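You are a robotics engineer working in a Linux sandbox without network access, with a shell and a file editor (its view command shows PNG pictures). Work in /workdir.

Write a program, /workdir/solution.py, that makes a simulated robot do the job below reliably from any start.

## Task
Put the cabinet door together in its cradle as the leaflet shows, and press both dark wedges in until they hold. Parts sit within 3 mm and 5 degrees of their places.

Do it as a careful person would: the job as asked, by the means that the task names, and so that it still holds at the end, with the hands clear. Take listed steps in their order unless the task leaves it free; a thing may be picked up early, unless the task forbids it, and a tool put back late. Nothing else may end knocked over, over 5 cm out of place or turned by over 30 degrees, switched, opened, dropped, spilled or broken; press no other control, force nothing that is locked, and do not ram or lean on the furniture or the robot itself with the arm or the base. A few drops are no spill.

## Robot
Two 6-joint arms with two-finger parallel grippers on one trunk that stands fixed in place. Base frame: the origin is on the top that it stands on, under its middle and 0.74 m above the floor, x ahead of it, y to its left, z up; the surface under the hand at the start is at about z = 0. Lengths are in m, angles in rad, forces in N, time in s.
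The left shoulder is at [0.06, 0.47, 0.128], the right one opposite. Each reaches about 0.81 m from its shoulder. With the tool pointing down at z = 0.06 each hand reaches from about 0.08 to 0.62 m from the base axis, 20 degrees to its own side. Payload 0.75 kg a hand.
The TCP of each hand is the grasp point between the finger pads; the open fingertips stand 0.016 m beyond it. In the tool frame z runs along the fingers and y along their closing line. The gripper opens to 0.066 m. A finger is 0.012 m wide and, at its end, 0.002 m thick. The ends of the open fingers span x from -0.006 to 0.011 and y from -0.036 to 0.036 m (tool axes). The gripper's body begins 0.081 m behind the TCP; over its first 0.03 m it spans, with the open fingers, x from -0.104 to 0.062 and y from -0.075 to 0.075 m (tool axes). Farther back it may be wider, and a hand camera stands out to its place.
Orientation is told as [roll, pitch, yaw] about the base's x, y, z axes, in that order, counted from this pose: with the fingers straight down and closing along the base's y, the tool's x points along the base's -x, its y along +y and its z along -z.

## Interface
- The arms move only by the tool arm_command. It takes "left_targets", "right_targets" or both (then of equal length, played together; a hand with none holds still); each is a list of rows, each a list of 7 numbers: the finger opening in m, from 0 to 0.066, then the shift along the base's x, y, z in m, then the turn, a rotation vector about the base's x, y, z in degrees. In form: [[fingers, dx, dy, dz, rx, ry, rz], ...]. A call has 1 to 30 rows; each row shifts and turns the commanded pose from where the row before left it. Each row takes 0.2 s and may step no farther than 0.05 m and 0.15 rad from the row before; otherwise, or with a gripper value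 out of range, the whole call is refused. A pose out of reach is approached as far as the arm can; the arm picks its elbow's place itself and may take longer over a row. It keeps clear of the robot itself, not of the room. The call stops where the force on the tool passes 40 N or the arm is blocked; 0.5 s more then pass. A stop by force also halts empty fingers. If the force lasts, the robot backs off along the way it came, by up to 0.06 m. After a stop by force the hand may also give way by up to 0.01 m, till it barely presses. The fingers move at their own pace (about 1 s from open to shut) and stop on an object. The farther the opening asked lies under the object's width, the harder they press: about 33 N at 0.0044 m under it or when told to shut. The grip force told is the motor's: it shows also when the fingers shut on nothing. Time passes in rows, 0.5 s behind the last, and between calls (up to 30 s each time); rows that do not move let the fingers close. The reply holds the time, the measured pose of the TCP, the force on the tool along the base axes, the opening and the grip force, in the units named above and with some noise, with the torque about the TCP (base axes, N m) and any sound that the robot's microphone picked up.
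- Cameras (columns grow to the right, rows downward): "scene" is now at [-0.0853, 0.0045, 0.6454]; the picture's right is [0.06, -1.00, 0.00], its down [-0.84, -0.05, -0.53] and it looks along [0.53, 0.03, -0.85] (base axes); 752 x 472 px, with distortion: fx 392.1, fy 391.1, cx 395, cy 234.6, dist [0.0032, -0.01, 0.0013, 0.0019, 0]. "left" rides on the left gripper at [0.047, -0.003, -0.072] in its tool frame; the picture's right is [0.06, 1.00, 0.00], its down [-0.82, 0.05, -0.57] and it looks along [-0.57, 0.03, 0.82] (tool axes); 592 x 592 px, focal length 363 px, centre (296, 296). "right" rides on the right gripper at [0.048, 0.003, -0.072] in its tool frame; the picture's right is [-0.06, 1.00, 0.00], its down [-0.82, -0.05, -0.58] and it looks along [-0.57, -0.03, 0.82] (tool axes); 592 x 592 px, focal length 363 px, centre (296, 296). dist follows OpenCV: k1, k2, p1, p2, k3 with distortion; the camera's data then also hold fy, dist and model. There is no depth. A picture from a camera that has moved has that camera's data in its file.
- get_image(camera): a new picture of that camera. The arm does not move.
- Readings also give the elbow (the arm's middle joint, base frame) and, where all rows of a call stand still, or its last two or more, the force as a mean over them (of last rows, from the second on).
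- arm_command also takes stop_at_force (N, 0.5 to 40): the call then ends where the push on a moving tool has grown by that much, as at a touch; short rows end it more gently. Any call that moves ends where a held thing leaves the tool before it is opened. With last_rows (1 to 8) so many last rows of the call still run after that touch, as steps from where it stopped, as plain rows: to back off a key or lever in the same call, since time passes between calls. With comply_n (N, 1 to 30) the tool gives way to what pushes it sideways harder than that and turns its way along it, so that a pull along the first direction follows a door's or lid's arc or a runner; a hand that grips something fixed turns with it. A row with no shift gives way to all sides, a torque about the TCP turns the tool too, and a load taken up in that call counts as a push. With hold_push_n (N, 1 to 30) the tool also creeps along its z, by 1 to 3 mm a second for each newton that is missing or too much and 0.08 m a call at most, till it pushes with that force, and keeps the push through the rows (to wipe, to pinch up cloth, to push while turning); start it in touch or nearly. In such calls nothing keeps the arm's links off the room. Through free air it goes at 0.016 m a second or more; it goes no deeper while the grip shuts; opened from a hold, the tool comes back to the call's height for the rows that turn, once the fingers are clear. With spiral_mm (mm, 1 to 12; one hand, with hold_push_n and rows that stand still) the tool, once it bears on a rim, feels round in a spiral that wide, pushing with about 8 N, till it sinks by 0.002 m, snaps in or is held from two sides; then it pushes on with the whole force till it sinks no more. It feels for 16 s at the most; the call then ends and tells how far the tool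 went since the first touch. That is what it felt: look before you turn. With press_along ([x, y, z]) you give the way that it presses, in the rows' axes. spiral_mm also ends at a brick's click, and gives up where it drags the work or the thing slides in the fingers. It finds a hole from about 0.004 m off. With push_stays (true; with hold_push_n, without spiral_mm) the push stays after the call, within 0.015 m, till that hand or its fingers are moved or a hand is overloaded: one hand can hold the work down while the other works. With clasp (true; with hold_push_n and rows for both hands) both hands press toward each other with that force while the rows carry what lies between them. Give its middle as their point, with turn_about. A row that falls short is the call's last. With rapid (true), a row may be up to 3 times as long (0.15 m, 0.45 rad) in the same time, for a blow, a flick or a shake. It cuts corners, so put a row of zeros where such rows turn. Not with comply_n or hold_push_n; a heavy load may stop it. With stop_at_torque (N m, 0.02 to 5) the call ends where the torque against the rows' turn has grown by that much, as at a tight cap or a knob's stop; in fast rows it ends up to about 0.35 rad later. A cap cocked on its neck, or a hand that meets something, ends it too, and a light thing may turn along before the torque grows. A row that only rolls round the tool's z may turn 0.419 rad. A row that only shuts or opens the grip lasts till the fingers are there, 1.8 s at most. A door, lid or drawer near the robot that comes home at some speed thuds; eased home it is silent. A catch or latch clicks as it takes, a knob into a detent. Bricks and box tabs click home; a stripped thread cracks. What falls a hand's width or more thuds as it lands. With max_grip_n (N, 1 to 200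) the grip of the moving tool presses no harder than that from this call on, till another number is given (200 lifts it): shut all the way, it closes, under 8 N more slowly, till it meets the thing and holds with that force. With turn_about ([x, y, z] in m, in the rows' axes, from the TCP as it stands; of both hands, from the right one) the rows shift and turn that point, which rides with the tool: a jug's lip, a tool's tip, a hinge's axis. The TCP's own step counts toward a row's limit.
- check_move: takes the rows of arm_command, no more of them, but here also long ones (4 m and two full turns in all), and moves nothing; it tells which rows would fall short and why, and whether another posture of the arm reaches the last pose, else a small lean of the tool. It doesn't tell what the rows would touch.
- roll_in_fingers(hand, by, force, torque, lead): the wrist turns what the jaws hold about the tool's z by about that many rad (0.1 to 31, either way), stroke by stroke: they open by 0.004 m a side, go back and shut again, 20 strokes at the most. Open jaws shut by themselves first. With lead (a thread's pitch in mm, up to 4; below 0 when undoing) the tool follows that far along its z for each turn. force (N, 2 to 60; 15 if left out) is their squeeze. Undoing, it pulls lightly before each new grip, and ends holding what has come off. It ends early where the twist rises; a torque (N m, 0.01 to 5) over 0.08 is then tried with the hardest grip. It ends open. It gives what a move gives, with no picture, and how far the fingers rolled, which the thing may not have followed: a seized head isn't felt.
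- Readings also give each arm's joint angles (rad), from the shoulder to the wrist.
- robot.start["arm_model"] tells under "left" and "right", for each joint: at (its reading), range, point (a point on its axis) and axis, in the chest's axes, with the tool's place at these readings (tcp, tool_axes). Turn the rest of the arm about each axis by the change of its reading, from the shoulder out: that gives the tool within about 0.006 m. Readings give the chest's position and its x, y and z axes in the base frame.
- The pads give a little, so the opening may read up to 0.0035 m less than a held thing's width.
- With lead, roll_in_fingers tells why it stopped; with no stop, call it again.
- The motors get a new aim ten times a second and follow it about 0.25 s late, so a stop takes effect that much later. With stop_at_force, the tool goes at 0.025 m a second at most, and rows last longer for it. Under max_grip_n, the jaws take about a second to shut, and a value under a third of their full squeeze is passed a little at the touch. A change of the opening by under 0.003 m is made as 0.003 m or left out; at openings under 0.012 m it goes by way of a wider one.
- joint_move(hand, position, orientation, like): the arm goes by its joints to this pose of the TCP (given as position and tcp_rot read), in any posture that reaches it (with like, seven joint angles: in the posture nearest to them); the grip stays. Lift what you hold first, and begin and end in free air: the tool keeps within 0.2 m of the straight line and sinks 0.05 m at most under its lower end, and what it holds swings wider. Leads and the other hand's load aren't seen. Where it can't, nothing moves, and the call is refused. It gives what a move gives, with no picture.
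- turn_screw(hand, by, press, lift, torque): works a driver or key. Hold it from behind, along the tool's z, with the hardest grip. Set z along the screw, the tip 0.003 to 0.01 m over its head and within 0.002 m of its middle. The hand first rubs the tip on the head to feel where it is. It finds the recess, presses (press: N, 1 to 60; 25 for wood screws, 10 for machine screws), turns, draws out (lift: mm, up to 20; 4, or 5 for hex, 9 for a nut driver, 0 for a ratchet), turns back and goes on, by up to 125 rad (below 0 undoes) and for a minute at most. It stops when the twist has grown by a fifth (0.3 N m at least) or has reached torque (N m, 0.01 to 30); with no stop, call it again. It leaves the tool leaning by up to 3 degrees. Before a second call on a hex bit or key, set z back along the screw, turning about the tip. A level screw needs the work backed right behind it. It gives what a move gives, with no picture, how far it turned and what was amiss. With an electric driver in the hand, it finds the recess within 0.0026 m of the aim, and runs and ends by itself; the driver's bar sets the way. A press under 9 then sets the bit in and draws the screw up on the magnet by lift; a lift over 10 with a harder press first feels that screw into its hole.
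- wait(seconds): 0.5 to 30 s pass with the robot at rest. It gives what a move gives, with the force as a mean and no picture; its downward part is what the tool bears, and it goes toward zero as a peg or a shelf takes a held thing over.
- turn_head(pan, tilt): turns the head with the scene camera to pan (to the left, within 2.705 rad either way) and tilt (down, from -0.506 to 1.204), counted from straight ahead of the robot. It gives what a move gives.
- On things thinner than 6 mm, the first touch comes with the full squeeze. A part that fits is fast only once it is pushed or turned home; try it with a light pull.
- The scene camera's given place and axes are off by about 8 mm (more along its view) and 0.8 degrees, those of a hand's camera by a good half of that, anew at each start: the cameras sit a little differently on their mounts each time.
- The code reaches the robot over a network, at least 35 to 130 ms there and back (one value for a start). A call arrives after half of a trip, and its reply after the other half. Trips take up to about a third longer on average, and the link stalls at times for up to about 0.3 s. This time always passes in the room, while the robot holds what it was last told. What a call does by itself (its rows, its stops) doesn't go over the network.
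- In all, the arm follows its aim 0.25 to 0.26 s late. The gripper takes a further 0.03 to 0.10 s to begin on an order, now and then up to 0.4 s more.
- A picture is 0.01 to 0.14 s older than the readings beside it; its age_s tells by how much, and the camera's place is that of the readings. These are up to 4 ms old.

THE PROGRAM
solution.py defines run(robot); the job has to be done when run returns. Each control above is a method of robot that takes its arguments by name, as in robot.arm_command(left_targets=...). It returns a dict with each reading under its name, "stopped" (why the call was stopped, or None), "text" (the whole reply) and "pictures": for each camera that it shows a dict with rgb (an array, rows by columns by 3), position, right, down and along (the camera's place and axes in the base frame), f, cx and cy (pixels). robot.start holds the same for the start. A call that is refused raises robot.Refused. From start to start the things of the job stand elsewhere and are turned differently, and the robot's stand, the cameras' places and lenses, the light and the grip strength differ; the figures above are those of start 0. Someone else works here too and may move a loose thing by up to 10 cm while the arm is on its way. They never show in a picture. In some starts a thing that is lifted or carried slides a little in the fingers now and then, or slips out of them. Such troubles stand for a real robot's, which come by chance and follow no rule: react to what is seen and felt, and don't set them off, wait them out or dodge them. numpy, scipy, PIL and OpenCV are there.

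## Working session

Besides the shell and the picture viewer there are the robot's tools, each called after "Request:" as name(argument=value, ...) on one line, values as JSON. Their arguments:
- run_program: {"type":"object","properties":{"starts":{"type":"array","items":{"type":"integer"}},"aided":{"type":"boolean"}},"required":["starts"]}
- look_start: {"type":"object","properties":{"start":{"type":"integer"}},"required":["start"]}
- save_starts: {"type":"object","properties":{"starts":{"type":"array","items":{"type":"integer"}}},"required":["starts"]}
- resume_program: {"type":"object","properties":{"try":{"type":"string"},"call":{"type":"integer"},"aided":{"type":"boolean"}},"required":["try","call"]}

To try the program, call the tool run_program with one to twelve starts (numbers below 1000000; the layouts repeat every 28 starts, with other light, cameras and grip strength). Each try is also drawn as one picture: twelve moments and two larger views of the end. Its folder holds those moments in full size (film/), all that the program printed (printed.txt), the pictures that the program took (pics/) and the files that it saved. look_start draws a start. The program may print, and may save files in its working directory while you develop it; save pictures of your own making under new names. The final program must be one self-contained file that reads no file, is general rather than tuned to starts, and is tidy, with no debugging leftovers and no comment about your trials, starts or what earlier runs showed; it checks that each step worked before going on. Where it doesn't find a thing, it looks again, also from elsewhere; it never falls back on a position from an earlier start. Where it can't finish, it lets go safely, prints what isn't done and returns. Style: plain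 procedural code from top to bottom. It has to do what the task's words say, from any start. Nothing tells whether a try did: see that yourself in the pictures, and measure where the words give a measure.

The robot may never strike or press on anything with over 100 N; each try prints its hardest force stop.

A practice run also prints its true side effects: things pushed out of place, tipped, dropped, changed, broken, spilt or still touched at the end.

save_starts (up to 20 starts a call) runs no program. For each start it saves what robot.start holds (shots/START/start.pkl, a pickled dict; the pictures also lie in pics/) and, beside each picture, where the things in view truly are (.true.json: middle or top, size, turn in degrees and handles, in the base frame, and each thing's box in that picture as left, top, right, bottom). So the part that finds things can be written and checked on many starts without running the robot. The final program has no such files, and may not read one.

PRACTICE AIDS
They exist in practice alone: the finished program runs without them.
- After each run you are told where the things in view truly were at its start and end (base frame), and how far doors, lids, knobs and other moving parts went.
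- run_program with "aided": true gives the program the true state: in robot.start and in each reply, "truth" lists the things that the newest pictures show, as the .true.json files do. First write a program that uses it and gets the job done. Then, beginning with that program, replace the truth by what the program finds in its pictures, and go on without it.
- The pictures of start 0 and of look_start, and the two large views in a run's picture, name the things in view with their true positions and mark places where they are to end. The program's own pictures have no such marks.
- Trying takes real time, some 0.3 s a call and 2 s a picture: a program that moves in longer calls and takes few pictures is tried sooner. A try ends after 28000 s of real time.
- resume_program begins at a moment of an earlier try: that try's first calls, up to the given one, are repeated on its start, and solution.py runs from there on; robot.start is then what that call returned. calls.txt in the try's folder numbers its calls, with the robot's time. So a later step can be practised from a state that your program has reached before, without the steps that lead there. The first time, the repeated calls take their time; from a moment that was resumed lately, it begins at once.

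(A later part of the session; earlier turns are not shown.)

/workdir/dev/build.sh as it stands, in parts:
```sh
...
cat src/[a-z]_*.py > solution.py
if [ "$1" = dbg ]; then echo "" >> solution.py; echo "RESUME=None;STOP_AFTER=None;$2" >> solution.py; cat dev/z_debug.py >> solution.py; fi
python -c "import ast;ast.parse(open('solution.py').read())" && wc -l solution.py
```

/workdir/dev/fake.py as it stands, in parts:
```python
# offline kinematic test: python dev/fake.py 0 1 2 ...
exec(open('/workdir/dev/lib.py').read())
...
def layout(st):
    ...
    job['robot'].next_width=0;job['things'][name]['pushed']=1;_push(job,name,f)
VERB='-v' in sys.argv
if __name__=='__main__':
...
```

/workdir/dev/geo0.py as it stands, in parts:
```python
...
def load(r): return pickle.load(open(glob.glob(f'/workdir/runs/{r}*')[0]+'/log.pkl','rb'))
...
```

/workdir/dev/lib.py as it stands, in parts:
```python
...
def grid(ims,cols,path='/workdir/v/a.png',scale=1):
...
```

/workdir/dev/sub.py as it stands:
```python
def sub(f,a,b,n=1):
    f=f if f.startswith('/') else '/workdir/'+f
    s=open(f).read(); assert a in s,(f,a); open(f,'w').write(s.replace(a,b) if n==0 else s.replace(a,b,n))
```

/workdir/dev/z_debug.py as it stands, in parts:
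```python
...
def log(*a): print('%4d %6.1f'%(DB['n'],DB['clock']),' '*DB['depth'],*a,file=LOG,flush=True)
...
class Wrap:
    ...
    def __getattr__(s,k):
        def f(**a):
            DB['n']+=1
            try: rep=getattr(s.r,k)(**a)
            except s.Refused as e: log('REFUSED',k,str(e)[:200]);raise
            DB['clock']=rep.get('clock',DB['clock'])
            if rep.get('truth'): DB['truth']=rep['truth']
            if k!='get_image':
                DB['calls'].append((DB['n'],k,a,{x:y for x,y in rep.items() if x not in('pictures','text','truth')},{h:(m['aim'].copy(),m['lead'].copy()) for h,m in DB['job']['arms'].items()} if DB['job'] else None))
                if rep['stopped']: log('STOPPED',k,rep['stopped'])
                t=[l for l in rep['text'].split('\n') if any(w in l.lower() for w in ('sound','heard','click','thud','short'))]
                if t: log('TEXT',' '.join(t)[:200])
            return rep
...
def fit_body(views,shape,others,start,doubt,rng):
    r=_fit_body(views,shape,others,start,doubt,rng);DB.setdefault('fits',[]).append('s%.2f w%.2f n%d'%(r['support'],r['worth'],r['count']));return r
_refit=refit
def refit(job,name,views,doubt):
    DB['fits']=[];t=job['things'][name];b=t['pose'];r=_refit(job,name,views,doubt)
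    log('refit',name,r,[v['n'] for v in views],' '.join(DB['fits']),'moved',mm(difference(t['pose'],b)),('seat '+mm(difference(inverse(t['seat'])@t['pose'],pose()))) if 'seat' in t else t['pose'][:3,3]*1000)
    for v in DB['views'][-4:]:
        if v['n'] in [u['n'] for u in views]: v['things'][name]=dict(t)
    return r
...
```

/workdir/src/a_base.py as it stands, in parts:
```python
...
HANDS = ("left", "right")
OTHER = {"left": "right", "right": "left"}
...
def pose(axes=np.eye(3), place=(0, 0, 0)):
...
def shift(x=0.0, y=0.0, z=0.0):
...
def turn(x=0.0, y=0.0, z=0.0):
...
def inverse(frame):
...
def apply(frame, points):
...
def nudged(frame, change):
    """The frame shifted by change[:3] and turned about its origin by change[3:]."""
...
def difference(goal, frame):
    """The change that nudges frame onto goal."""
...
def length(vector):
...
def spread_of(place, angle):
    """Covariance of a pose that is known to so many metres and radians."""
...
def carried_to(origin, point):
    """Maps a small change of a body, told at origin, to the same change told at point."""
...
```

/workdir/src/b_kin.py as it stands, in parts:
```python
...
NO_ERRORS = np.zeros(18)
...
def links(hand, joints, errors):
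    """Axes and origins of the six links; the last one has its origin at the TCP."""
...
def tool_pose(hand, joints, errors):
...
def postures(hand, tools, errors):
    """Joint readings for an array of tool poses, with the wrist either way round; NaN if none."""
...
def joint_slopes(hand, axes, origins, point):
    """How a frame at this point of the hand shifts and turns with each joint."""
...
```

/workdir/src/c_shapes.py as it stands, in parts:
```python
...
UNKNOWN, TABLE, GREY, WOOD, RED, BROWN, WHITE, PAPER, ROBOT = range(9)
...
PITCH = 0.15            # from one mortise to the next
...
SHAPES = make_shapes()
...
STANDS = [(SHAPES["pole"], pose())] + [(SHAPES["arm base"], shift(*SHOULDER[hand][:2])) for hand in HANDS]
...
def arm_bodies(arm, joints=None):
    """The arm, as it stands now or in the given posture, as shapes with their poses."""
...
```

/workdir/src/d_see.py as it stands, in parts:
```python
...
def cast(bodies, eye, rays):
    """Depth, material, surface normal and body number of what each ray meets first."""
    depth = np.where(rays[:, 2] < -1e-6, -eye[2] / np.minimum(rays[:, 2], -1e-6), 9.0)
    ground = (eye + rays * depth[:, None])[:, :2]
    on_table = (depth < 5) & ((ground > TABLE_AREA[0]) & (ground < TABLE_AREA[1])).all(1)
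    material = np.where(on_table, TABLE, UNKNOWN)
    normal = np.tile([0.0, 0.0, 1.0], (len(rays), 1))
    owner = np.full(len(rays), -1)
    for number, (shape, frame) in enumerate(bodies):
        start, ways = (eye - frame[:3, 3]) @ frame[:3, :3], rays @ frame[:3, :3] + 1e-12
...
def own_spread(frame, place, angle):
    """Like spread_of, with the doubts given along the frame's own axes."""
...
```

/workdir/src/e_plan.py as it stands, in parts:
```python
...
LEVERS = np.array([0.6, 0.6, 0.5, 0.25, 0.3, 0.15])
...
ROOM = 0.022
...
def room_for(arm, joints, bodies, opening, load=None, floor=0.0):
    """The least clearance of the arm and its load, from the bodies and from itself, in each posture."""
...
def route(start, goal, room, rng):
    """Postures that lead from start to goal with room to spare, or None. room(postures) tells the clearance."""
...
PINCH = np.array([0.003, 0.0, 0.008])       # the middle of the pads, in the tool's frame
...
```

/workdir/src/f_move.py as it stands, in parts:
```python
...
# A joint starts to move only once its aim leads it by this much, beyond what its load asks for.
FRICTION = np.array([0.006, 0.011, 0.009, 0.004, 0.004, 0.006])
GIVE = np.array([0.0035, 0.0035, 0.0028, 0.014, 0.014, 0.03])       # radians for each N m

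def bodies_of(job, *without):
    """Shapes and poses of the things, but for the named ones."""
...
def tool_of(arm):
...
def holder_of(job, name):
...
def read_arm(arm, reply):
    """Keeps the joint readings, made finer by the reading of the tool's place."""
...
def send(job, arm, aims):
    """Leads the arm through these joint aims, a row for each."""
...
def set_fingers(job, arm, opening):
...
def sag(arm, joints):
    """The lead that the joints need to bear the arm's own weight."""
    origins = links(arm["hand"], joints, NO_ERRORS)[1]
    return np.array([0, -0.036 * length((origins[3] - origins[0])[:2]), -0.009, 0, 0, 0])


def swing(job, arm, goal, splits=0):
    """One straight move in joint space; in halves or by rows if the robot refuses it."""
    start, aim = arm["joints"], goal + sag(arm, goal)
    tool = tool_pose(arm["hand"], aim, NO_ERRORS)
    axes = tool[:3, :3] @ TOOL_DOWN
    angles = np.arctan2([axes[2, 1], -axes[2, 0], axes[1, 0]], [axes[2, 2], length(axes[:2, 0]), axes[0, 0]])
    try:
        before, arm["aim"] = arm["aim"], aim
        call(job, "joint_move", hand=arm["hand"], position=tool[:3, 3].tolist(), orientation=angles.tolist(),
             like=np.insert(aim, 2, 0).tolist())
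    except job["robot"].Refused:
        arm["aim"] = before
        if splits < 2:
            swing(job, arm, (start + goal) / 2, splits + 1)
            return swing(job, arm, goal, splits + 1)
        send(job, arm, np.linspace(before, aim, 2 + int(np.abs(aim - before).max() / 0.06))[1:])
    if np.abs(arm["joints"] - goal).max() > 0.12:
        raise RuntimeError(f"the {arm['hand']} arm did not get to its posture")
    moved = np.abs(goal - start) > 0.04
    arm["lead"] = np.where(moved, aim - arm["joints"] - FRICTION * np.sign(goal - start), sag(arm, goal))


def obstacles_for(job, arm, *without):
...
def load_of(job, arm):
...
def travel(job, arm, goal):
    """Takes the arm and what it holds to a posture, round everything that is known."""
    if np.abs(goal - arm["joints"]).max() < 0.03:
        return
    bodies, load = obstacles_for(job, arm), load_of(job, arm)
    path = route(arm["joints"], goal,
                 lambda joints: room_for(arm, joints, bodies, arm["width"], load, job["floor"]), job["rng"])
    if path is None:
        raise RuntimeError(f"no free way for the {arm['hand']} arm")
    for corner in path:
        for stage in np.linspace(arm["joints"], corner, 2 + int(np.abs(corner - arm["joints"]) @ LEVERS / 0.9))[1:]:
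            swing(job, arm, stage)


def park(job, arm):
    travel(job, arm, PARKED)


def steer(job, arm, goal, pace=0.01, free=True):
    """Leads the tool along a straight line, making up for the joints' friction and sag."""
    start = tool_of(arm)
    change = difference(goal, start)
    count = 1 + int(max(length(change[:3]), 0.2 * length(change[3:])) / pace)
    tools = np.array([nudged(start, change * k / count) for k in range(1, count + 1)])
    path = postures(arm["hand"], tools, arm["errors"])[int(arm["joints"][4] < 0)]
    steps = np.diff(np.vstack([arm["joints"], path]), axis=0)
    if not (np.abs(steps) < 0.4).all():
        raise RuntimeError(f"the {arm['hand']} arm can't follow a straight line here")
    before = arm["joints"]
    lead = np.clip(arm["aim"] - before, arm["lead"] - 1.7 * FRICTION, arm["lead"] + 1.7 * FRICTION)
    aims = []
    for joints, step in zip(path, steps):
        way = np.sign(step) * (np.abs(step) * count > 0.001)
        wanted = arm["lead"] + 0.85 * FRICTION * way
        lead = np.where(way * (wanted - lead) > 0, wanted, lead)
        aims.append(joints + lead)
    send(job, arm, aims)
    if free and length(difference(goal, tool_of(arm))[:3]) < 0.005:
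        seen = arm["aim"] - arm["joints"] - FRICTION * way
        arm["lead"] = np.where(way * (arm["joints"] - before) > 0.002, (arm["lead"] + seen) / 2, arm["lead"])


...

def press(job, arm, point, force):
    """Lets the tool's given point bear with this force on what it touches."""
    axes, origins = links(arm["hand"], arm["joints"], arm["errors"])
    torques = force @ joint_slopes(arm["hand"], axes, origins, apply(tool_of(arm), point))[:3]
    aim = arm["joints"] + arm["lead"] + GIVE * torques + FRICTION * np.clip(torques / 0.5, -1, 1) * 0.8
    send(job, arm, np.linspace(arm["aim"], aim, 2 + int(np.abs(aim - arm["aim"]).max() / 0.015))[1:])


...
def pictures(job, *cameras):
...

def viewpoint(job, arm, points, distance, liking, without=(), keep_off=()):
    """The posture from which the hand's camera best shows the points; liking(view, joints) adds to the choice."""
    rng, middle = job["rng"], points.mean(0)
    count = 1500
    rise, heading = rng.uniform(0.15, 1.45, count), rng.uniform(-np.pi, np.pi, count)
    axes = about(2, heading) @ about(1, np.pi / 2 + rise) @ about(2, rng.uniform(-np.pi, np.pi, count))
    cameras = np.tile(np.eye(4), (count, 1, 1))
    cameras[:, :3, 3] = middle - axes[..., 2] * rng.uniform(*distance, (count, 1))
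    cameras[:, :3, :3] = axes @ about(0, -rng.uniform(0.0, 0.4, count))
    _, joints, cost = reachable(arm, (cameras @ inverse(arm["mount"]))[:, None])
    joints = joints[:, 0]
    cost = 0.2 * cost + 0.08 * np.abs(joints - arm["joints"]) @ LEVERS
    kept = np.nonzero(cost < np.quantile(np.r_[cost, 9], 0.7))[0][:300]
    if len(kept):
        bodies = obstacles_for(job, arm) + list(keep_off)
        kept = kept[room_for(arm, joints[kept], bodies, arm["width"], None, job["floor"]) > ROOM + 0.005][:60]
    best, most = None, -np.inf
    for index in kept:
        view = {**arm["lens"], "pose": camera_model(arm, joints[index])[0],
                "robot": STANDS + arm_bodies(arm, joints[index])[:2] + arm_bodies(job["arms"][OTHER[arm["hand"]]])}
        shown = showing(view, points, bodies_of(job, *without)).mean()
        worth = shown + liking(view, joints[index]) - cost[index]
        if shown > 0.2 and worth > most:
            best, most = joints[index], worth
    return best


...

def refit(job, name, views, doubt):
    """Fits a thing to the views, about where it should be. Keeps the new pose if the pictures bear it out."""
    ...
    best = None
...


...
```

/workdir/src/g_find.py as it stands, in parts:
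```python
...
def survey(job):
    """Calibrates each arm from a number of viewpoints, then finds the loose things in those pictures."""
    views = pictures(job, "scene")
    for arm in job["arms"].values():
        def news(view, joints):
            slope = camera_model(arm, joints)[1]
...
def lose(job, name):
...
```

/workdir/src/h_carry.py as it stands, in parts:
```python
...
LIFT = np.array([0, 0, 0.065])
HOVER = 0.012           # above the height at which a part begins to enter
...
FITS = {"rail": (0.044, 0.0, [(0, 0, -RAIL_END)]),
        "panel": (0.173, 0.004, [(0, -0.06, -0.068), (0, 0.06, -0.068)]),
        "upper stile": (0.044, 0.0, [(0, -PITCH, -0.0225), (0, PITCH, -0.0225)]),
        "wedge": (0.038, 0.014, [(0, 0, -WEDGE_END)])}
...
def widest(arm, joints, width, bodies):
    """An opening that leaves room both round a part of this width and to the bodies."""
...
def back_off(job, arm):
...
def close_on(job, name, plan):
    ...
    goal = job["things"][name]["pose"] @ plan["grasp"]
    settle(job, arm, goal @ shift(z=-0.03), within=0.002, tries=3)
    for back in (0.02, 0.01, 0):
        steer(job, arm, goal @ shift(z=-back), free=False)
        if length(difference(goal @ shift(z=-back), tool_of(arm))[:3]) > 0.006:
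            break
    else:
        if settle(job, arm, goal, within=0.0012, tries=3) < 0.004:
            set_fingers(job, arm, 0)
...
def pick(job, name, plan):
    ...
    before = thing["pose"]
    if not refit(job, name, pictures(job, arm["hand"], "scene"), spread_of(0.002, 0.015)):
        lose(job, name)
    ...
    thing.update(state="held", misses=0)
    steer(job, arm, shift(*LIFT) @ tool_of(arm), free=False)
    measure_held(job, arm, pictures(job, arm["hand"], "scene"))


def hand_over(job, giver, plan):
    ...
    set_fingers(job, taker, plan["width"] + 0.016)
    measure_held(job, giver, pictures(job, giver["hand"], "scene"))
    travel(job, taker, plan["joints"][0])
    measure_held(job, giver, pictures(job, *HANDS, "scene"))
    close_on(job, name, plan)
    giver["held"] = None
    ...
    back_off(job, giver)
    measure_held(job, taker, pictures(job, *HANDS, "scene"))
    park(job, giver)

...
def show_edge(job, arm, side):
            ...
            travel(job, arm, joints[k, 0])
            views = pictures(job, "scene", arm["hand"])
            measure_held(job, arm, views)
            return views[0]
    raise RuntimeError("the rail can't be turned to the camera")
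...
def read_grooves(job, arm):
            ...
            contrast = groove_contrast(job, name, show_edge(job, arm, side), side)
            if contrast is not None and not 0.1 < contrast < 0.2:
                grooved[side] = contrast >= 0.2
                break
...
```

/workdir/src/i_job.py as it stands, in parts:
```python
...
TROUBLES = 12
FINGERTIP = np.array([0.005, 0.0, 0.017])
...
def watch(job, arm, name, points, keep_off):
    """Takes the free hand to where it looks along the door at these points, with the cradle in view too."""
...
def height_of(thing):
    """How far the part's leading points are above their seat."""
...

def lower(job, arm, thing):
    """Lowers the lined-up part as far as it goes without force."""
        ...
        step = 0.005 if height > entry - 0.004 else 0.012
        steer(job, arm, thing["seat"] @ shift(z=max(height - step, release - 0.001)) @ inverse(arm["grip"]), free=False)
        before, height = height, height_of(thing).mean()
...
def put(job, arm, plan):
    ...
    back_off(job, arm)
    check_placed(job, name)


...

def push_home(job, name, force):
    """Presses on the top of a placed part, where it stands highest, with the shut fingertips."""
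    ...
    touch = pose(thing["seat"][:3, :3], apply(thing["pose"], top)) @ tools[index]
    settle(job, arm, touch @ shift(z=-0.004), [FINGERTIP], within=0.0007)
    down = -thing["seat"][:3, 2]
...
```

```bash
cd /workdir; cat > dev/fric.py <<'E'
exec(open('/workdir/dev/lib.py').read())
def rows(run):
    L=pickle.load(open(f'/workdir/runs/{run}/log.pkl','rb'));prev={};out=[]
    for n,k,a,rep,aims in L['calls']:
        for h in HANDS:
            arm={'hand':h};read_arm(arm,rep);q=arm['joints']
            if h in prev and aims and (a.get('hand')==h or h+'_targets' in a) and length(rep[h+'_contact_force'])<5.5 and abs(q[4])>.2:
                ax,o=links(h,q,NO_ERRORS);T=pose(ax[5],o[5]);pts=[o[2],o[3],o[5],apply(T,(0,0,-.1)),apply(T,(.05,0,-.1))]
                G=np.array([joint_slopes(h,ax,o,p)[2] for p in pts]).T
                G[2:,0]=0;G[3:,1]=0
                held=rep[h+'_grip_force']>15 and rep[h+'_width']>.003
                out.append((aims[h][0]-q,q-prev[h],G,held,k=='joint_move',h))
            prev[h]=q
    return out
for run in sys.argv[1:]:
  for hand in HANDS:
    R=[r for r in rows(run) if r[5]==hand];D=np.array([r[0] for r in R])*1000;Q=np.array([r[1] for r in R])*1000;G=np.array([r[2] for r in R]);H=np.array([r[3] for r in R]);JM=np.array([r[4] for r in R])
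    print(run,hand,len(R))
    for j in range(6):
        m=np.abs(Q[:,j])>4;s=np.sign(Q[:,j])
        X=np.c_[G[:,j,1],G[:,j,3],G[:,j,4]-G[:,j,3],G[:,j,2]*H,s*JM,s*~JM*(np.abs(Q[:,j])>15),s*~JM*(np.abs(Q[:,j])<=15)]
        w=np.linalg.solve(X[m].T@X[m]+1e-3*np.eye(7),X[m].T@D[m,j]);r=D[:,j]-X@w;c=D[:,j]-X[:,:4]@w[:4]
        print('  j',j+1,w.round(0),'res jm %.1f big %.1f small %.1f'%(r[m&JM].std(),r[m&~JM&(np.abs(Q[:,j])>15)].std(),r[m&~JM&(np.abs(Q[:,j])<=15)].std()),'stuck max %.0f'%np.quantile(np.abs(c[np.abs(Q[:,j])<1.5]),.95))
E
python dev/fric.py 012_start1 012_start13 2>&1 | sed 's/\. / /g;s/\.\]/]/g' | grep -v Warn
```

```text
  ret = _var(a, axis=axis, dtype=dtype, out=out, ddof=ddof,
  arrmean = um.true_divide(arrmean, div, out=arrmean,
  ret = ret.dtype.type(ret / rcount)
012_start1 left 76
  j 1 [0 0 0 0 5 7 5] res jm 2.3 big 0.2 small 1.3 stuck max 7
  j 2 [50 -9 15  6  8 11 11] res jm 3.1 big 2.7 small 2.4 stuck max 14
  j 3 [  8  22 -11   0   9   8   7] res jm 3.1 big 2.5 small 3.4 stuck max 11
  j 4 [ 0 79 -9 27  3  2  3] res jm 3.0 big 3.0 small 2.7 stuck max 7
  j 5 [  0  65 -30 -17   2   3   2] res jm 3.6 big 2.5 small 2.4 stuck max 6
  j 6 [  0  -0 -14   0   7   8   4] res jm 2.9 big 2.4 small 3.4 stuck max 10
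012_start1 right 48
  j 1 [0 0 0 0 3 3 4] res jm 3.0 big 0.2 small 1.0 stuck max 6
  j 2 [45 -6  1  7  8 13  0] res jm 3.1 big 1.0 small nan stuck max 9
  j 3 [17 14  8  9  8 14 11] res jm 3.2 big 0.0 small 2.8 stuck max 7
  j 4 [  0  99 -19  42   2   7  -2] res jm 3.5 big 0.0 small 0.0 stuck max 7
  j 5 [  0  77 -55  -3   3   1   3] res jm 3.9 big 2.4 small 3.1 stuck max 5
  j 6 [ 0 -0 34  0  6  8  5] res jm 3.9 big 0.0 small 0.7 stuck max 7
012_start13 left 76
  j 1 [0 0 0 0 4 4 5] res jm 2.6 big 4.1 small 2.7 stuck max 8
  j 2 [ 4 28 -5 19  5 11 10] res jm 4.5 big 2.2 small 3.3 stuck max 12
  j 3 [111 -67  61  -4   7   8   8] res jm 4.7 big 3.4 small 3.3 stuck max 14
  j 4 [  0  90 -36   1   3   7   2] res jm 3.2 big 3.1 small 1.4 stuck max 3
  j 5 [  0  59 -24  13   2   2   2] res jm 3.0 big 2.9 small 3.0 stuck max 10
  j 6 [  0  -0 -10   0   7   4   5] res jm 3.5 big 3.9 small 2.1 stuck max 12
012_start13 right 111
  j 1 [0 0 0 0 4 6 4] res jm 3.5 big 0.0 small 1.3 stuck max 8
  j 2 [12 27 40  7  6  9 11] res jm 6.6 big 3.6 small 3.9 stuck max 17
  j 3 [-33  56 -70   9   9   8   8] res jm 5.6 big 6.6 small 5.7 stuck max 16
  j 4 [  0 108 -49   7   3   2   1] res jm 3.4 big 1.9 small 2.7 stuck max 6
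  j 5 [ 0 90 19 -9  1  2  2] res jm 3.3 big 5.2 small 3.4 stuck max 5
  j 6 [0 0 7 0 5 5 4] res jm 4.1 big 3.0 small 3.4 stuck max 10
```

```bash
cd /workdir; python - <<'E'
exec(open('/workdir/dev/sub.py').read())
f='src/f_move.py'
s=open(f).read()
a=s.index('def steer(');b=s.index('def press(')
s=s[:a]+'''def lead_along(job, arm, path, free):
    """Leads the joints through these postures, making up for their friction and sag."""
    before = arm["joints"]
    lead = np.clip(arm["aim"] - before, arm["lead"] - FRICTION - 0.005, arm["lead"] + FRICTION + 0.005)
    aims = []
    for joints, step in zip(path, np.diff(np.vstack([before, path]), axis=0)):
        way = np.sign(step) * (np.abs(step) * min(len(path), 3) > 0.001)
        wanted = arm["lead"] + FRICTION * way
        lead = np.where(way * (wanted - lead) > 0, wanted, lead)
        aims.append(joints + lead)
    send(job, arm, aims)
    arm["lead"] = arm["lead"] + sag(arm, path[-1]) - sag(arm, before)
    if free and np.abs(path[-1] - arm["joints"]).max() < 0.012:
        seen = arm["aim"] - arm["joints"] - FRICTION * way
        arm["lead"] = arm["lead"] + 0.35 * (seen - arm["lead"]) * (way * (arm["joints"] - before) > 0.003)


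def follow(job, arm, tools, free=False):
    """Leads the tool through these poses, which lie close to one another."""
    path = postures(arm["hand"], np.array(tools), arm["errors"])[int(arm["joints"][4] < 0)]
    if not (np.abs(np.diff(np.vstack([arm["joints"], path]), axis=0)) < 0.4).all():
        raise RuntimeError(f"the {arm['hand']} arm can't follow a straight line here")
    lead_along(job, arm, path, free)


def steer(job, arm, goal, free=False):
    """Leads the tool along a straight line."""
    start = tool_of(arm)
    change = difference(goal, start)
    count = 1 + int(max(length(change[:3]), 0.2 * length(change[3:])) / 0.01)
    follow(job, arm, [nudged(start, change * k / count) for k in range(1, count + 1)], free)


def edge_toward(job, arm, goal, points, weights, free):
    """A short move with only those joints whose help outweighs their jerk. Gives False if there are none.

    The weights tell how much a miss of the tool's given points counts, along the base's axes.
    """
    tool = tool_of(arm)
    axes, origins = links(arm["hand"], arm["joints"], arm["errors"])
    scale = np.array(weights) / np.sqrt(len(points))
    slopes = [joint_slopes(arm["hand"], axes, origins, point) for point in apply(tool, points)]
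    slopes = np.vstack([scale[:, None] * slope[:3] for slope in slopes] + [0.06 * slopes[0][3:]])
    miss = np.r_[(scale * (apply(goal, points) - apply(tool, points))).ravel(), 0.06 * difference(goal, tool)[3:]]
    best, least = None, miss @ miss
    for chosen in (np.arange(1, 64)[:, None] >> np.arange(6) & 1):
        used = slopes * chosen
        step = np.linalg.solve(used.T @ used + 1e-5 * np.eye(6), used.T @ miss)
        left = ((miss - used @ step) ** 2).sum() + ((used * JERK) ** 2).sum()
        if left < least:
            best, least = step, left
    if best is not None:
        lead_along(job, arm, arm["joints"] + np.outer([0.5, 1], best), free)
    return best is not None


def settle(job, arm, goal, points=(PINCH,), weights=(1, 1, 1), tries=5):
    """Brings the tool's given points as near to their goal as the joints allow. Gives the miss that is left."""
    if length(difference(goal, tool_of(arm)) * [1, 1, 1, 0.2, 0.2, 0.2]) > 0.008:
        steer(job, arm, goal, free=True)
    for _ in range(tries):
        if not edge_toward(job, arm, goal, points, weights, True):
            break
    return np.linalg.norm((apply(goal, points) - apply(tool_of(arm), points)) * weights, axis=1).max()


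'''+s[b:]
a=s.index('def refit(')
s=s[:a]+'''def refit(job, name, groups, doubt):
    """Fits a thing to one group of views after another, about where it should be; the last counts most.

    Keeps the new pose, and gives True, if some group bears it out.
    """
    thing = job["things"][name]
    shape, others = SHAPES[thing["kind"]], bodies_of(job, name)
    seen = False
    for views in filter(None, groups):
        best = None
        for scale in (1, 3, 3, 6, 10):
            found = fit_body(views, shape, others, thing["pose"], doubt * scale ** 2, job["rng"])
            if scale > 1:
                found = fit_body(views, shape, others, found["pose"], doubt, job["rng"])
            if not best or found["support"] + found["worth"] > best["support"] + best["worth"] + 0.02:
                best = found
            if best["count"] < 8 or (scale > 1 and best["support"] > 0.7):
                break
        if best["support"] > 0.5:
            thing["pose"], seen = best["pose"], True
            doubt = np.linalg.inv(np.linalg.inv(doubt) + best["weight"] / 4) + spread_of(0.0012, 0.006)
    arm = holder_of(job, name)
    if arm:
        arm["grip"] = inverse(tool_of(arm)) @ thing["pose"]
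    return seen


def measure_held(job, arm, *groups):
    """Finds how the part lies in the hand. It can slide between the pads and turn about their line."""
    tool, thing = tool_of(arm), job["things"][arm["held"]]
    carry = carried_to(apply(tool, PINCH), thing["pose"][:3, 3])
    doubt = carry @ own_spread(tool, np.array([0.003, 0.0015, 0.003]), np.array([0.015, 0.04, 0.015])) @ carry.T
    if not refit(job, arm["held"], groups, doubt):
        raise RuntimeError(f"the {thing['kind']} can't be made out in the hand")


'''
open(f,'w').write(s)
sub(f,'''FRICTION = np.array([0.006, 0.011, 0.009, 0.004, 0.004, 0.006])
''','''FRICTION = np.array([0.0048, 0.0105, 0.0075, 0.003, 0.0025, 0.005])
JERK = np.array([0.001, 0.0015, 0.003, 0.002, 0.002, 0.003])        # how far from its goal it then stops
''')
sub(f,'GIVE = np.array([0.0035, 0.0035, 0.0028, 0.014, 0.014, 0.03])  ','GIVE = np.array([0.0035, 0.0035, 0.0028, 0.018, 0.012, 0.03])  ')
sub(f,'''    origins = links(arm["hand"], joints, NO_ERRORS)[1]
    return np.array([0, -0.036 * length((origins[3] - origins[0])[:2]), -0.009, 0, 0, 0])
''','''    axes, origins = links(arm["hand"], joints, NO_ERRORS)
    lifts = joint_slopes(arm["hand"], axes, origins, origins[5] - 0.1 * axes[5][:, 2])[2]
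    return lifts * [0, 0.038, 0.028, 0.085, 0.07, 0]
''')
sub(f,'''    if np.abs(arm["joints"] - goal).max() > 0.12:
        raise RuntimeError(f"the {arm['hand']} arm did not get to its posture")
    moved = np.abs(goal - start) > 0.04
    arm["lead"] = np.where(moved, aim - arm["joints"] - FRICTION * np.sign(goal - start), sag(arm, goal))
''','''    if np.abs(difference(tool, tool_pose(arm["hand"], arm["joints"], NO_ERRORS))).max() > 0.1:
        raise RuntimeError(f"the {arm['hand']} arm did not get to its posture")
    seen = aim - arm["joints"] - FRICTION * np.sign(goal - start) - sag(arm, goal)
    arm["lead"] = sag(arm, goal) + np.clip(0.4 * seen, -0.004, 0.004) * (np.abs(goal - start) > 0.04)
''')
sub(f,'''            swing(job, arm, stage)
''','''            swing(job, arm, stage)
    if np.abs(arm["joints"] - goal).max() > 0.15:
        raise RuntimeError(f"the {arm['hand']} arm did not get to its posture")
''')
f='src/h_carry.py'
sub(f,'''    settle(job, arm, goal @ shift(z=-0.03), within=0.002, tries=3)
    for back in (0.02, 0.01, 0):
        steer(job, arm, goal @ shift(z=-back), free=False)
''','''    settle(job, arm, goal @ shift(z=-0.03), tries=1)
    for back in (0.02, 0.01, 0):
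        steer(job, arm, goal @ shift(z=-back))
''')
sub(f,'settle(job, arm, goal, within=0.0012, tries=3)','settle(job, arm, goal, tries=3)')
sub(f,'''    if not refit(job, name, pictures(job, arm["hand"], "scene"), spread_of(0.002, 0.015)):''','''    if not refit(job, name, singly(job, "scene", arm["hand"]), spread_of(0.002, 0.015)):''')
sub(f,'''    steer(job, arm, shift(*LIFT) @ tool_of(arm), free=False)
    measure_held(job, arm, pictures(job, arm["hand"], "scene"))
''','''    steer(job, arm, shift(*LIFT) @ tool_of(arm))
    measure_held(job, arm, *singly(job, "scene", arm["hand"]))
''')
sub(f,'''    measure_held(job, giver, pictures(job, giver["hand"], "scene"))
    travel(job, taker, plan["joints"][0])
    measure_held(job, giver, pictures(job, *HANDS, "scene"))
''','''    measure_held(job, giver, *singly(job, giver["hand"], "scene"))
    travel(job, taker, plan["joints"][0])
    measure_held(job, giver, *singly(job, taker["hand"]))
''')
sub(f,'''    measure_held(job, taker, pictures(job, *HANDS, "scene"))
''','''    measure_held(job, taker, *singly(job, "scene", taker["hand"]))
''')
sub(f,'''            views = pictures(job, "scene", arm["hand"])
            measure_held(job, arm, views)
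''','''            views = pictures(job, "scene")
            measure_held(job, arm, views)
''')
sub(f,'''not 0.1 < contrast < 0.2:
                grooved[side] = contrast >= 0.2''','''not 0.12 < contrast < 0.3:
                grooved[side] = contrast >= 0.3''')
sub('src/f_move.py','''def viewpoint(''','''def singly(job, *cameras):
    """Pictures as groups of one, to be fitted one after another."""
    return [[view] for view in pictures(job, *cameras)]


def viewpoint(''')
f='src/i_job.py'
s=open(f).read()
a=s.index('def lower(');b=s.index('def push_home(')
s=s[:a]+'''def wiggle(job, arm, thing, height, radius):
    """Moves the part round in small circles while it bears lightly on what has stopped it."""
    twist = radius / PITCH if thing["kind"] == "upper stile" else 0
    follow(job, arm, [thing["seat"] @ shift(radius * np.cos(angle) * (not twist or angle < 7), radius * np.sin(angle), height)
                      @ turn(z=twist * np.cos(angle) * (angle > 7)) @ inverse(arm["grip"])
                      for angle in np.arange(17) * np.pi / 4] + [thing["seat"] @ shift(z=height) @ inverse(arm["grip"])])


def lower(job, arm, thing):
    """Lowers the lined-up part as far as it goes without force."""
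    entry, release, tips = FITS[thing["kind"]]
    height, stalls = height_of(thing).mean(), 0
    while height > release + 0.001 and stalls < 3:
        near_rim = any(-0.003 < height - rim < 0.012 for rim in (entry, 0.129, 0.035, 0.009))
        aim = max(height - (0.005 if near_rim else 0.01), release - 0.002)
        edge_toward(job, arm, thing["seat"] @ shift(z=aim) @ inverse(arm["grip"]), apply(arm["grip"], tips),
                    (1, 1, 0.7), False)
        if height - height_of(thing).mean() < 0.3 * (height - aim):
            stalls += 1
            if height > release + 0.003:
                wiggle(job, arm, thing, aim, 0.0005 + 0.0012 * stalls)
        elif height - height_of(thing).mean() > 0.004:
            stalls = 0
        height = height_of(thing).mean()


def put(job, arm, plan):
    """Lines the held part up over its seat, lowers it in and lets go."""
    name, watcher = arm["held"], job["arms"][OTHER[arm["hand"]]]
    thing, seat = job["things"][name], plan["seat"]
    entry, release, tips = FITS[thing["kind"]]
    arm["grip"] = arm["grip"] @ plan["flip"]
    thing["seat"] = seat
    park(job, watcher)
    travel(job, arm, plan["joints"][-1])
    around = np.vstack([apply(seat @ shift(z=entry), tips) + offset
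                        for offset in job["rng"].normal(size=(16, 3)) * [0.006, 0.008, 0.006] + [0, 0, 0.015]])
    views = watch(job, watcher, name, around, [body for joints in plan["joints"] for body in arm_bodies(arm, joints)])
    measure_held(job, arm, pictures(job, arm["hand"]), views + pictures(job, "scene"))
    for attempt in range(4):
        for _ in range(3):
            above = seat @ shift(z=entry + 0.004) @ inverse(arm["grip"])
            settle(job, arm, above, apply(arm["grip"], tips), (1, 1, 0.3))
            before = thing["pose"]
            measure_held(job, arm, pictures(job, watcher["hand"], "scene"))
            if np.abs(apply(before, tips) - apply(thing["pose"], tips)).max() < 0.001:
                break
        lower(job, arm, thing)
        measure_held(job, arm, pictures(job, watcher["hand"], "scene"))
        if height_of(thing).max() < release + 0.007:
            break
        steer(job, arm, shift(z=entry + HOVER - height_of(thing).min()) @ tool_of(arm))
    else:
        raise RuntimeError(f"the {thing['kind']} doesn't go in")
    arm["held"] = None
    thing["state"] = "placed"
    set_fingers(job, arm, widest(arm, plan["joints"][:2], arm["width"], bodies_of(job, name)))
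    back_off(job, arm)
    check_placed(job, name, arm["hand"])


def check_placed(job, name, near):
    """Measures a part in the door with all cameras; that of the hand which is near it counts least."""
    own, *others = pictures(job, near, OTHER[near], "scene")
    doubt = own_spread(job["things"][name]["seat"], np.array([0.001, 0.001, 0.004]), 0.01)
    if not refit(job, name, [[own], others], doubt):
        lose(job, name)


'''+s[b:]
s=s.replace(', free=False)',')').replace('    check_placed(job, name)\n','    check_placed(job, name, hand)\n').replace('[FINGERTIP], within=0.0007)','[FINGERTIP], (1, 1, 0.3))')
open(f,'w').write(s)
f='dev/z_debug.py'
sub(f,"except s.Refused as e: log(","except s.Refused as e: DB['n']-=1;log(")
sub(f,"def refit(job,name,views,doubt):\n    DB['fits']=[];t=job['things'][name];b=t['pose'];r=_refit(job,name,views,doubt)","def refit(job,name,groups,doubt):\n    DB['fits']=[];t=job['things'][name];b=t['pose'];r=_refit(job,name,groups,doubt);views=sum(groups,[])")
sub(f,"DB.setdefault('fits',[]).append('s%.2f w%.2f n%d'%(r['support'],r['worth'],r['count']))","DB.setdefault('fits',[]).append((views[0].get('n'),r['support'],r['worth'],r['count']))")
sub(f,"[v['n'] for v in views],' '.join(DB['fits'])","' '.join('%d:s%.2f w%.2f n%d'%max([f for f in DB['fits'] if f[0]==g[0]['n']],key=lambda f:f[1]+f[2]) for g in groups if g)")
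sub(f,"def press(job","_edge=edge_toward\ndef edge_toward(job,arm,goal,pts,*a):\n    e=lambda:((apply(tool_of(arm),pts)-apply(goal,pts))*1000).round(1).tolist();b=e();r=_edge(job,arm,goal,pts,*a)\n    if r: log('edge',b,'->',e(),'F',arm['force'].round(0))\n    return r\ntraced('wiggle',lambda j,a,t,h,r:'%.1f'%(h*1000),lambda r,j,a,t,*x:height_of(t)*1000)\ndef press(job")
sub('dev/fake.py','''VERB='-v' in sys.argv''','''VERB='-v' in sys.argv;TROUBLES=1
_travel=travel
def travel(job,arm,goal):
    try: _travel(job,arm,goal)
    except RuntimeError:
        B=obstacles_for(job,arm);N=[k for k,t in job['things'].items() if k!=arm['held']]+['o']*6
        for q in (arm['joints'],goal):
            g=[room_for(arm,q,[b],arm['width'],load_of(job,arm))[0] for b in B];print('   route',q.round(2),'%.1f'%(min(g)*1000),N[np.argmin(g)],'self %.1f'%(1000*room_for(arm,q,[],arm['width'],load_of(job,arm))[0]),[f.name for f in traceback.extract_stack()][-4:-1])
        raise''')
E
export OMP_NUM_THREADS=1 OPENBLAS_NUM_THREADS=1; (timeout 560 python dev/fake.py 8 3 2  > /tmp/f1.txt 2>&1 &  timeout 560 python dev/fake.py 18 23 24 26 > /tmp/f2.txt 2>&1; wait); cat /tmp/f1.txt /tmp/f2.txt | cut -c1-250
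```

```text
8 [0.215 0.03 ] 14 pen-0.00 L(0.5) [end 0.15 0.1] L(0.9) [mid 0.00 0.1] L(1.7) R> [end -0.15 0.0] R(0.4) [pan -0.07 0.2] R(1.4) L> [pan 0.07 0.0] R(0.0) [upp 0.00 0.0] R(0.4) [wed -0.17 0.0] L(2.5) [wed 0.17 0.1] | cpu 12 calls 463 pics 140 t 573
   route [ 1.14 -0.57  1.85  0.23  0.97 -1.82] 5.2 panel 2 self 32.0 ['deliver', 'hand_over', 'park']
   route [ 0.  -0.6  1.6  0.   1.9  0. ] 32.0 cradle self 32.0 ['deliver', 'hand_over', 'park']
Trying again: no free way for the right arm.
   route [ 1.14 -0.57  1.85  0.23  0.97 -1.82] 5.2 panel 2 self 32.0 ['put', 'put', 'park']
   route [ 0.  -0.6  1.6  0.   1.9  0. ] 32.0 cradle self 32.0 ['put', 'put', 'park']
3 [ 0.265 -0.02 ] 14 pen-0.24 L(0.9) R> [mid 0.00 0.0] R(0.6) L> [end 0.15 0.0] L(1.7) R> [end -0.15 0.0] R(0.3) [pan -0.07 0.0] R(1.4) L> [pan 0.07 0.0] FAIL no free way for the right arm | cpu 15 calls 301 pics 86 t 367
2 [0.315 0.03 ] 14 pen-0.00 L(0.5) [end 0.15 0.1] L(0.5) [mid 0.00 0.1] L(1.4) [end -0.15 0.8] R(0.6) [pan -0.07 0.3] R(1.4) L> [pan 0.07 0.0] L(0.0) [upp 0.00 0.0] R(0.4) [wed -0.17 0.0] R(3.7) L> [wed 0.17 0.5] | cpu 10 calls 455 pics 140 t 556
18 [0.315 0.03 ] 13 pen-0.00 L(0.1) [end 0.15 0.1] L(0.5) R> [end -0.15 0.0] L(0.5) [mid 0.00 0.1] R(0.6) [pan -0.07 0.3] R(1.4) L> [pan 0.07 0.0] L(0.0) [upp 0.00 0.0] R(0.4) [wed -0.17 0.0] R(3.7) L> [wed 0.17 0.5] | cpu 11 calls 460 pics 145 t 547
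23 [0.215 0.03 ] 14 pen-0.01 L(0.2) R> [end -0.15 0.1] L(0.5) [end 0.15 0.1] L(0.9) [mid 0.00 0.3] R(0.4) [pan -0.07 0.2] R(1.4) L> [pan 0.07 0.0] L(0.0) [upp 0.00 0.0] R(0.4) [wed -0.17 0.0] L(2.5) [wed 0.17 0.1] | cpu 13 calls 456 pics 140 t 557
24 [ 0.265 -0.07 ] 13 pen-0.00 L(0.1) R> [end 0.15 0.0] L(0.5) R> [end -0.15 0.0] R(0.5) [mid 0.00 0.1] R(0.3) [pan -0.08 0.0] R(1.4) [pan 0.07 1.1] R(0.0) [upp 0.00 0.0] R(0.4) [wed -0.17 0.0] R(0.6) [wed 0.17 0.1] | cpu 12 calls 444 pics 140 t 536
   route [ 0.  -0.6  1.6  0.   1.9  0. ] 32.0 cradle self 32.0 ['fit_parts', 'deliver', 'hand_over']
   route [ 1.15 -0.41  2.7  -0.1  -1.34  0.09] 13.5 rail 2 self 32.0 ['fit_parts', 'deliver', 'hand_over']
Trying again: no free way for the left arm.
   route [0.42 0.03 1.46 1.33 1.64 2.24] 5.2 panel 2 self 32.0 ['deliver', 'hand_over', 'park']
   route [ 0.  -0.6  1.6  0.   1.9  0. ] 32.0 cradle self 32.0 ['deliver', 'hand_over', 'park']
Trying again: no free way for the right arm.
   route [0.42 0.03 1.46 1.33 1.64 2.24] 5.2 panel 2 self 32.0 ['put', 'put', 'park']
   route [ 0.  -0.6  1.6  0.   1.9  0. ] 32.0 cradle self 32.0 ['put', 'put', 'park']
26 [0.315 0.03 ] 14 pen-0.01 L(0.3) [end 0.15 0.1] L(0.5) [mid 0.00 0.1] R(1.1) L> [end -0.15 0.3] R(0.6) [pan -0.07 0.3] R(1.4) L> [pan 0.07 0.0] FAIL no free way for the right arm | cpu 14 calls 266 pics 78 t 327
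```

```bash
cd /workdir; python - <<'E'
exec(open('/workdir/dev/sub.py').read())
f='src/f_move.py'
s=open(f).read()
a=s.index('def travel(');b=s.index('def park(')
s=s[:a]+'''def way_out(arm, joints, room):
    """Postures that begin with these and take the hand straight back or up, out of a tight place."""
    tool = tool_pose(arm["hand"], joints, arm["errors"])
    best, most = joints[None], room(joints)[0]
    least = most - 0.002
    for way in (np.array([0, 0, 1]), -tool[:3, 2]):
        tools = np.array([shift(*way * 0.01 * k) @ tool for k in range(13)])
        path = postures(arm["hand"], tools, arm["errors"])[int(joints[4] < 0)]
        for count in range(2, len(path) + 1):
            if most > ROOM or not (np.abs(path[count - 1] - path[count - 2]) < 0.25).all():
                break
            here = room(path[count - 1])[0]
            if here < least:
                break
            if here > most + 0.002:
                best, most = path[:count], here
    return best


def travel(job, arm, goal):
    """Takes the arm and what it holds to a posture, round everything that is known."""
    if np.abs(goal - arm["joints"]).max() < 0.04:
        return
    bodies, load = obstacles_for(job, arm), load_of(job, arm)

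    def room(joints):
        return room_for(arm, joints, bodies, arm["width"], load, job["floor"])

    leaving, coming = way_out(arm, arm["joints"], room), way_out(arm, goal, room)[::-1]
    path = route(leaving[-1], coming[0], room, job["rng"])
    if path is None:
        raise RuntimeError(f"no free way for the {arm['hand']} arm")
    lead_along(job, arm, leaving[1:])
    for corner in path:
        for stage in np.linspace(arm["joints"], corner, 2 + int(np.abs(corner - arm["joints"]) @ LEVERS / 1.1))[1:]:
            swing(job, arm, stage)
    if np.abs(arm["joints"] - coming[0]).max() > 0.15:
        raise RuntimeError(f"the {arm['hand']} arm did not get to its posture")
    lead_along(job, arm, coming[1:], free=True)


'''+s[b:]
open(f,'w').write(s)
sub(f,'''def lead_along(job, arm, path, free):
    """Leads the joints through these postures, making up for their friction and sag."""
''','''def lead_along(job, arm, path, free=False):
    """Leads the joints through these postures, making up for their friction and sag. In free air it learns the sag."""
    if not len(path):
        return
''')
E
cat > /tmp/t.py <<'E'
__name__='x';exec(open('/workdir/dev/fake.py').read())
ims=[]
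for st in [int(a) for a in sys.argv[1:]]:
    C,th=layout(st);im=np.full((400,520,3),255,np.uint8)
    P=lambda X:np.c_[(.6-X[:,1])*480,(.75-X[:,0])*480].astype(np.int32)
    for sh,T in STANDS[:1]+STANDS[1:]+bodies_of({'things':th}):
        for s in sh['solids']: cv2.polylines(im,[cv2.convexHull(P(apply(T,s)))],True,(0,0,0) if sh['material']!=WOOD else (200,80,0),1)
    cv2.putText(im,str(st),(5,25),0,.8,(0,0,255),2);ims.append(im)
grid(ims,4)
E
python /tmp/t.py 5 27 10 12 17 19 20 7
```

```text
(no output)
```

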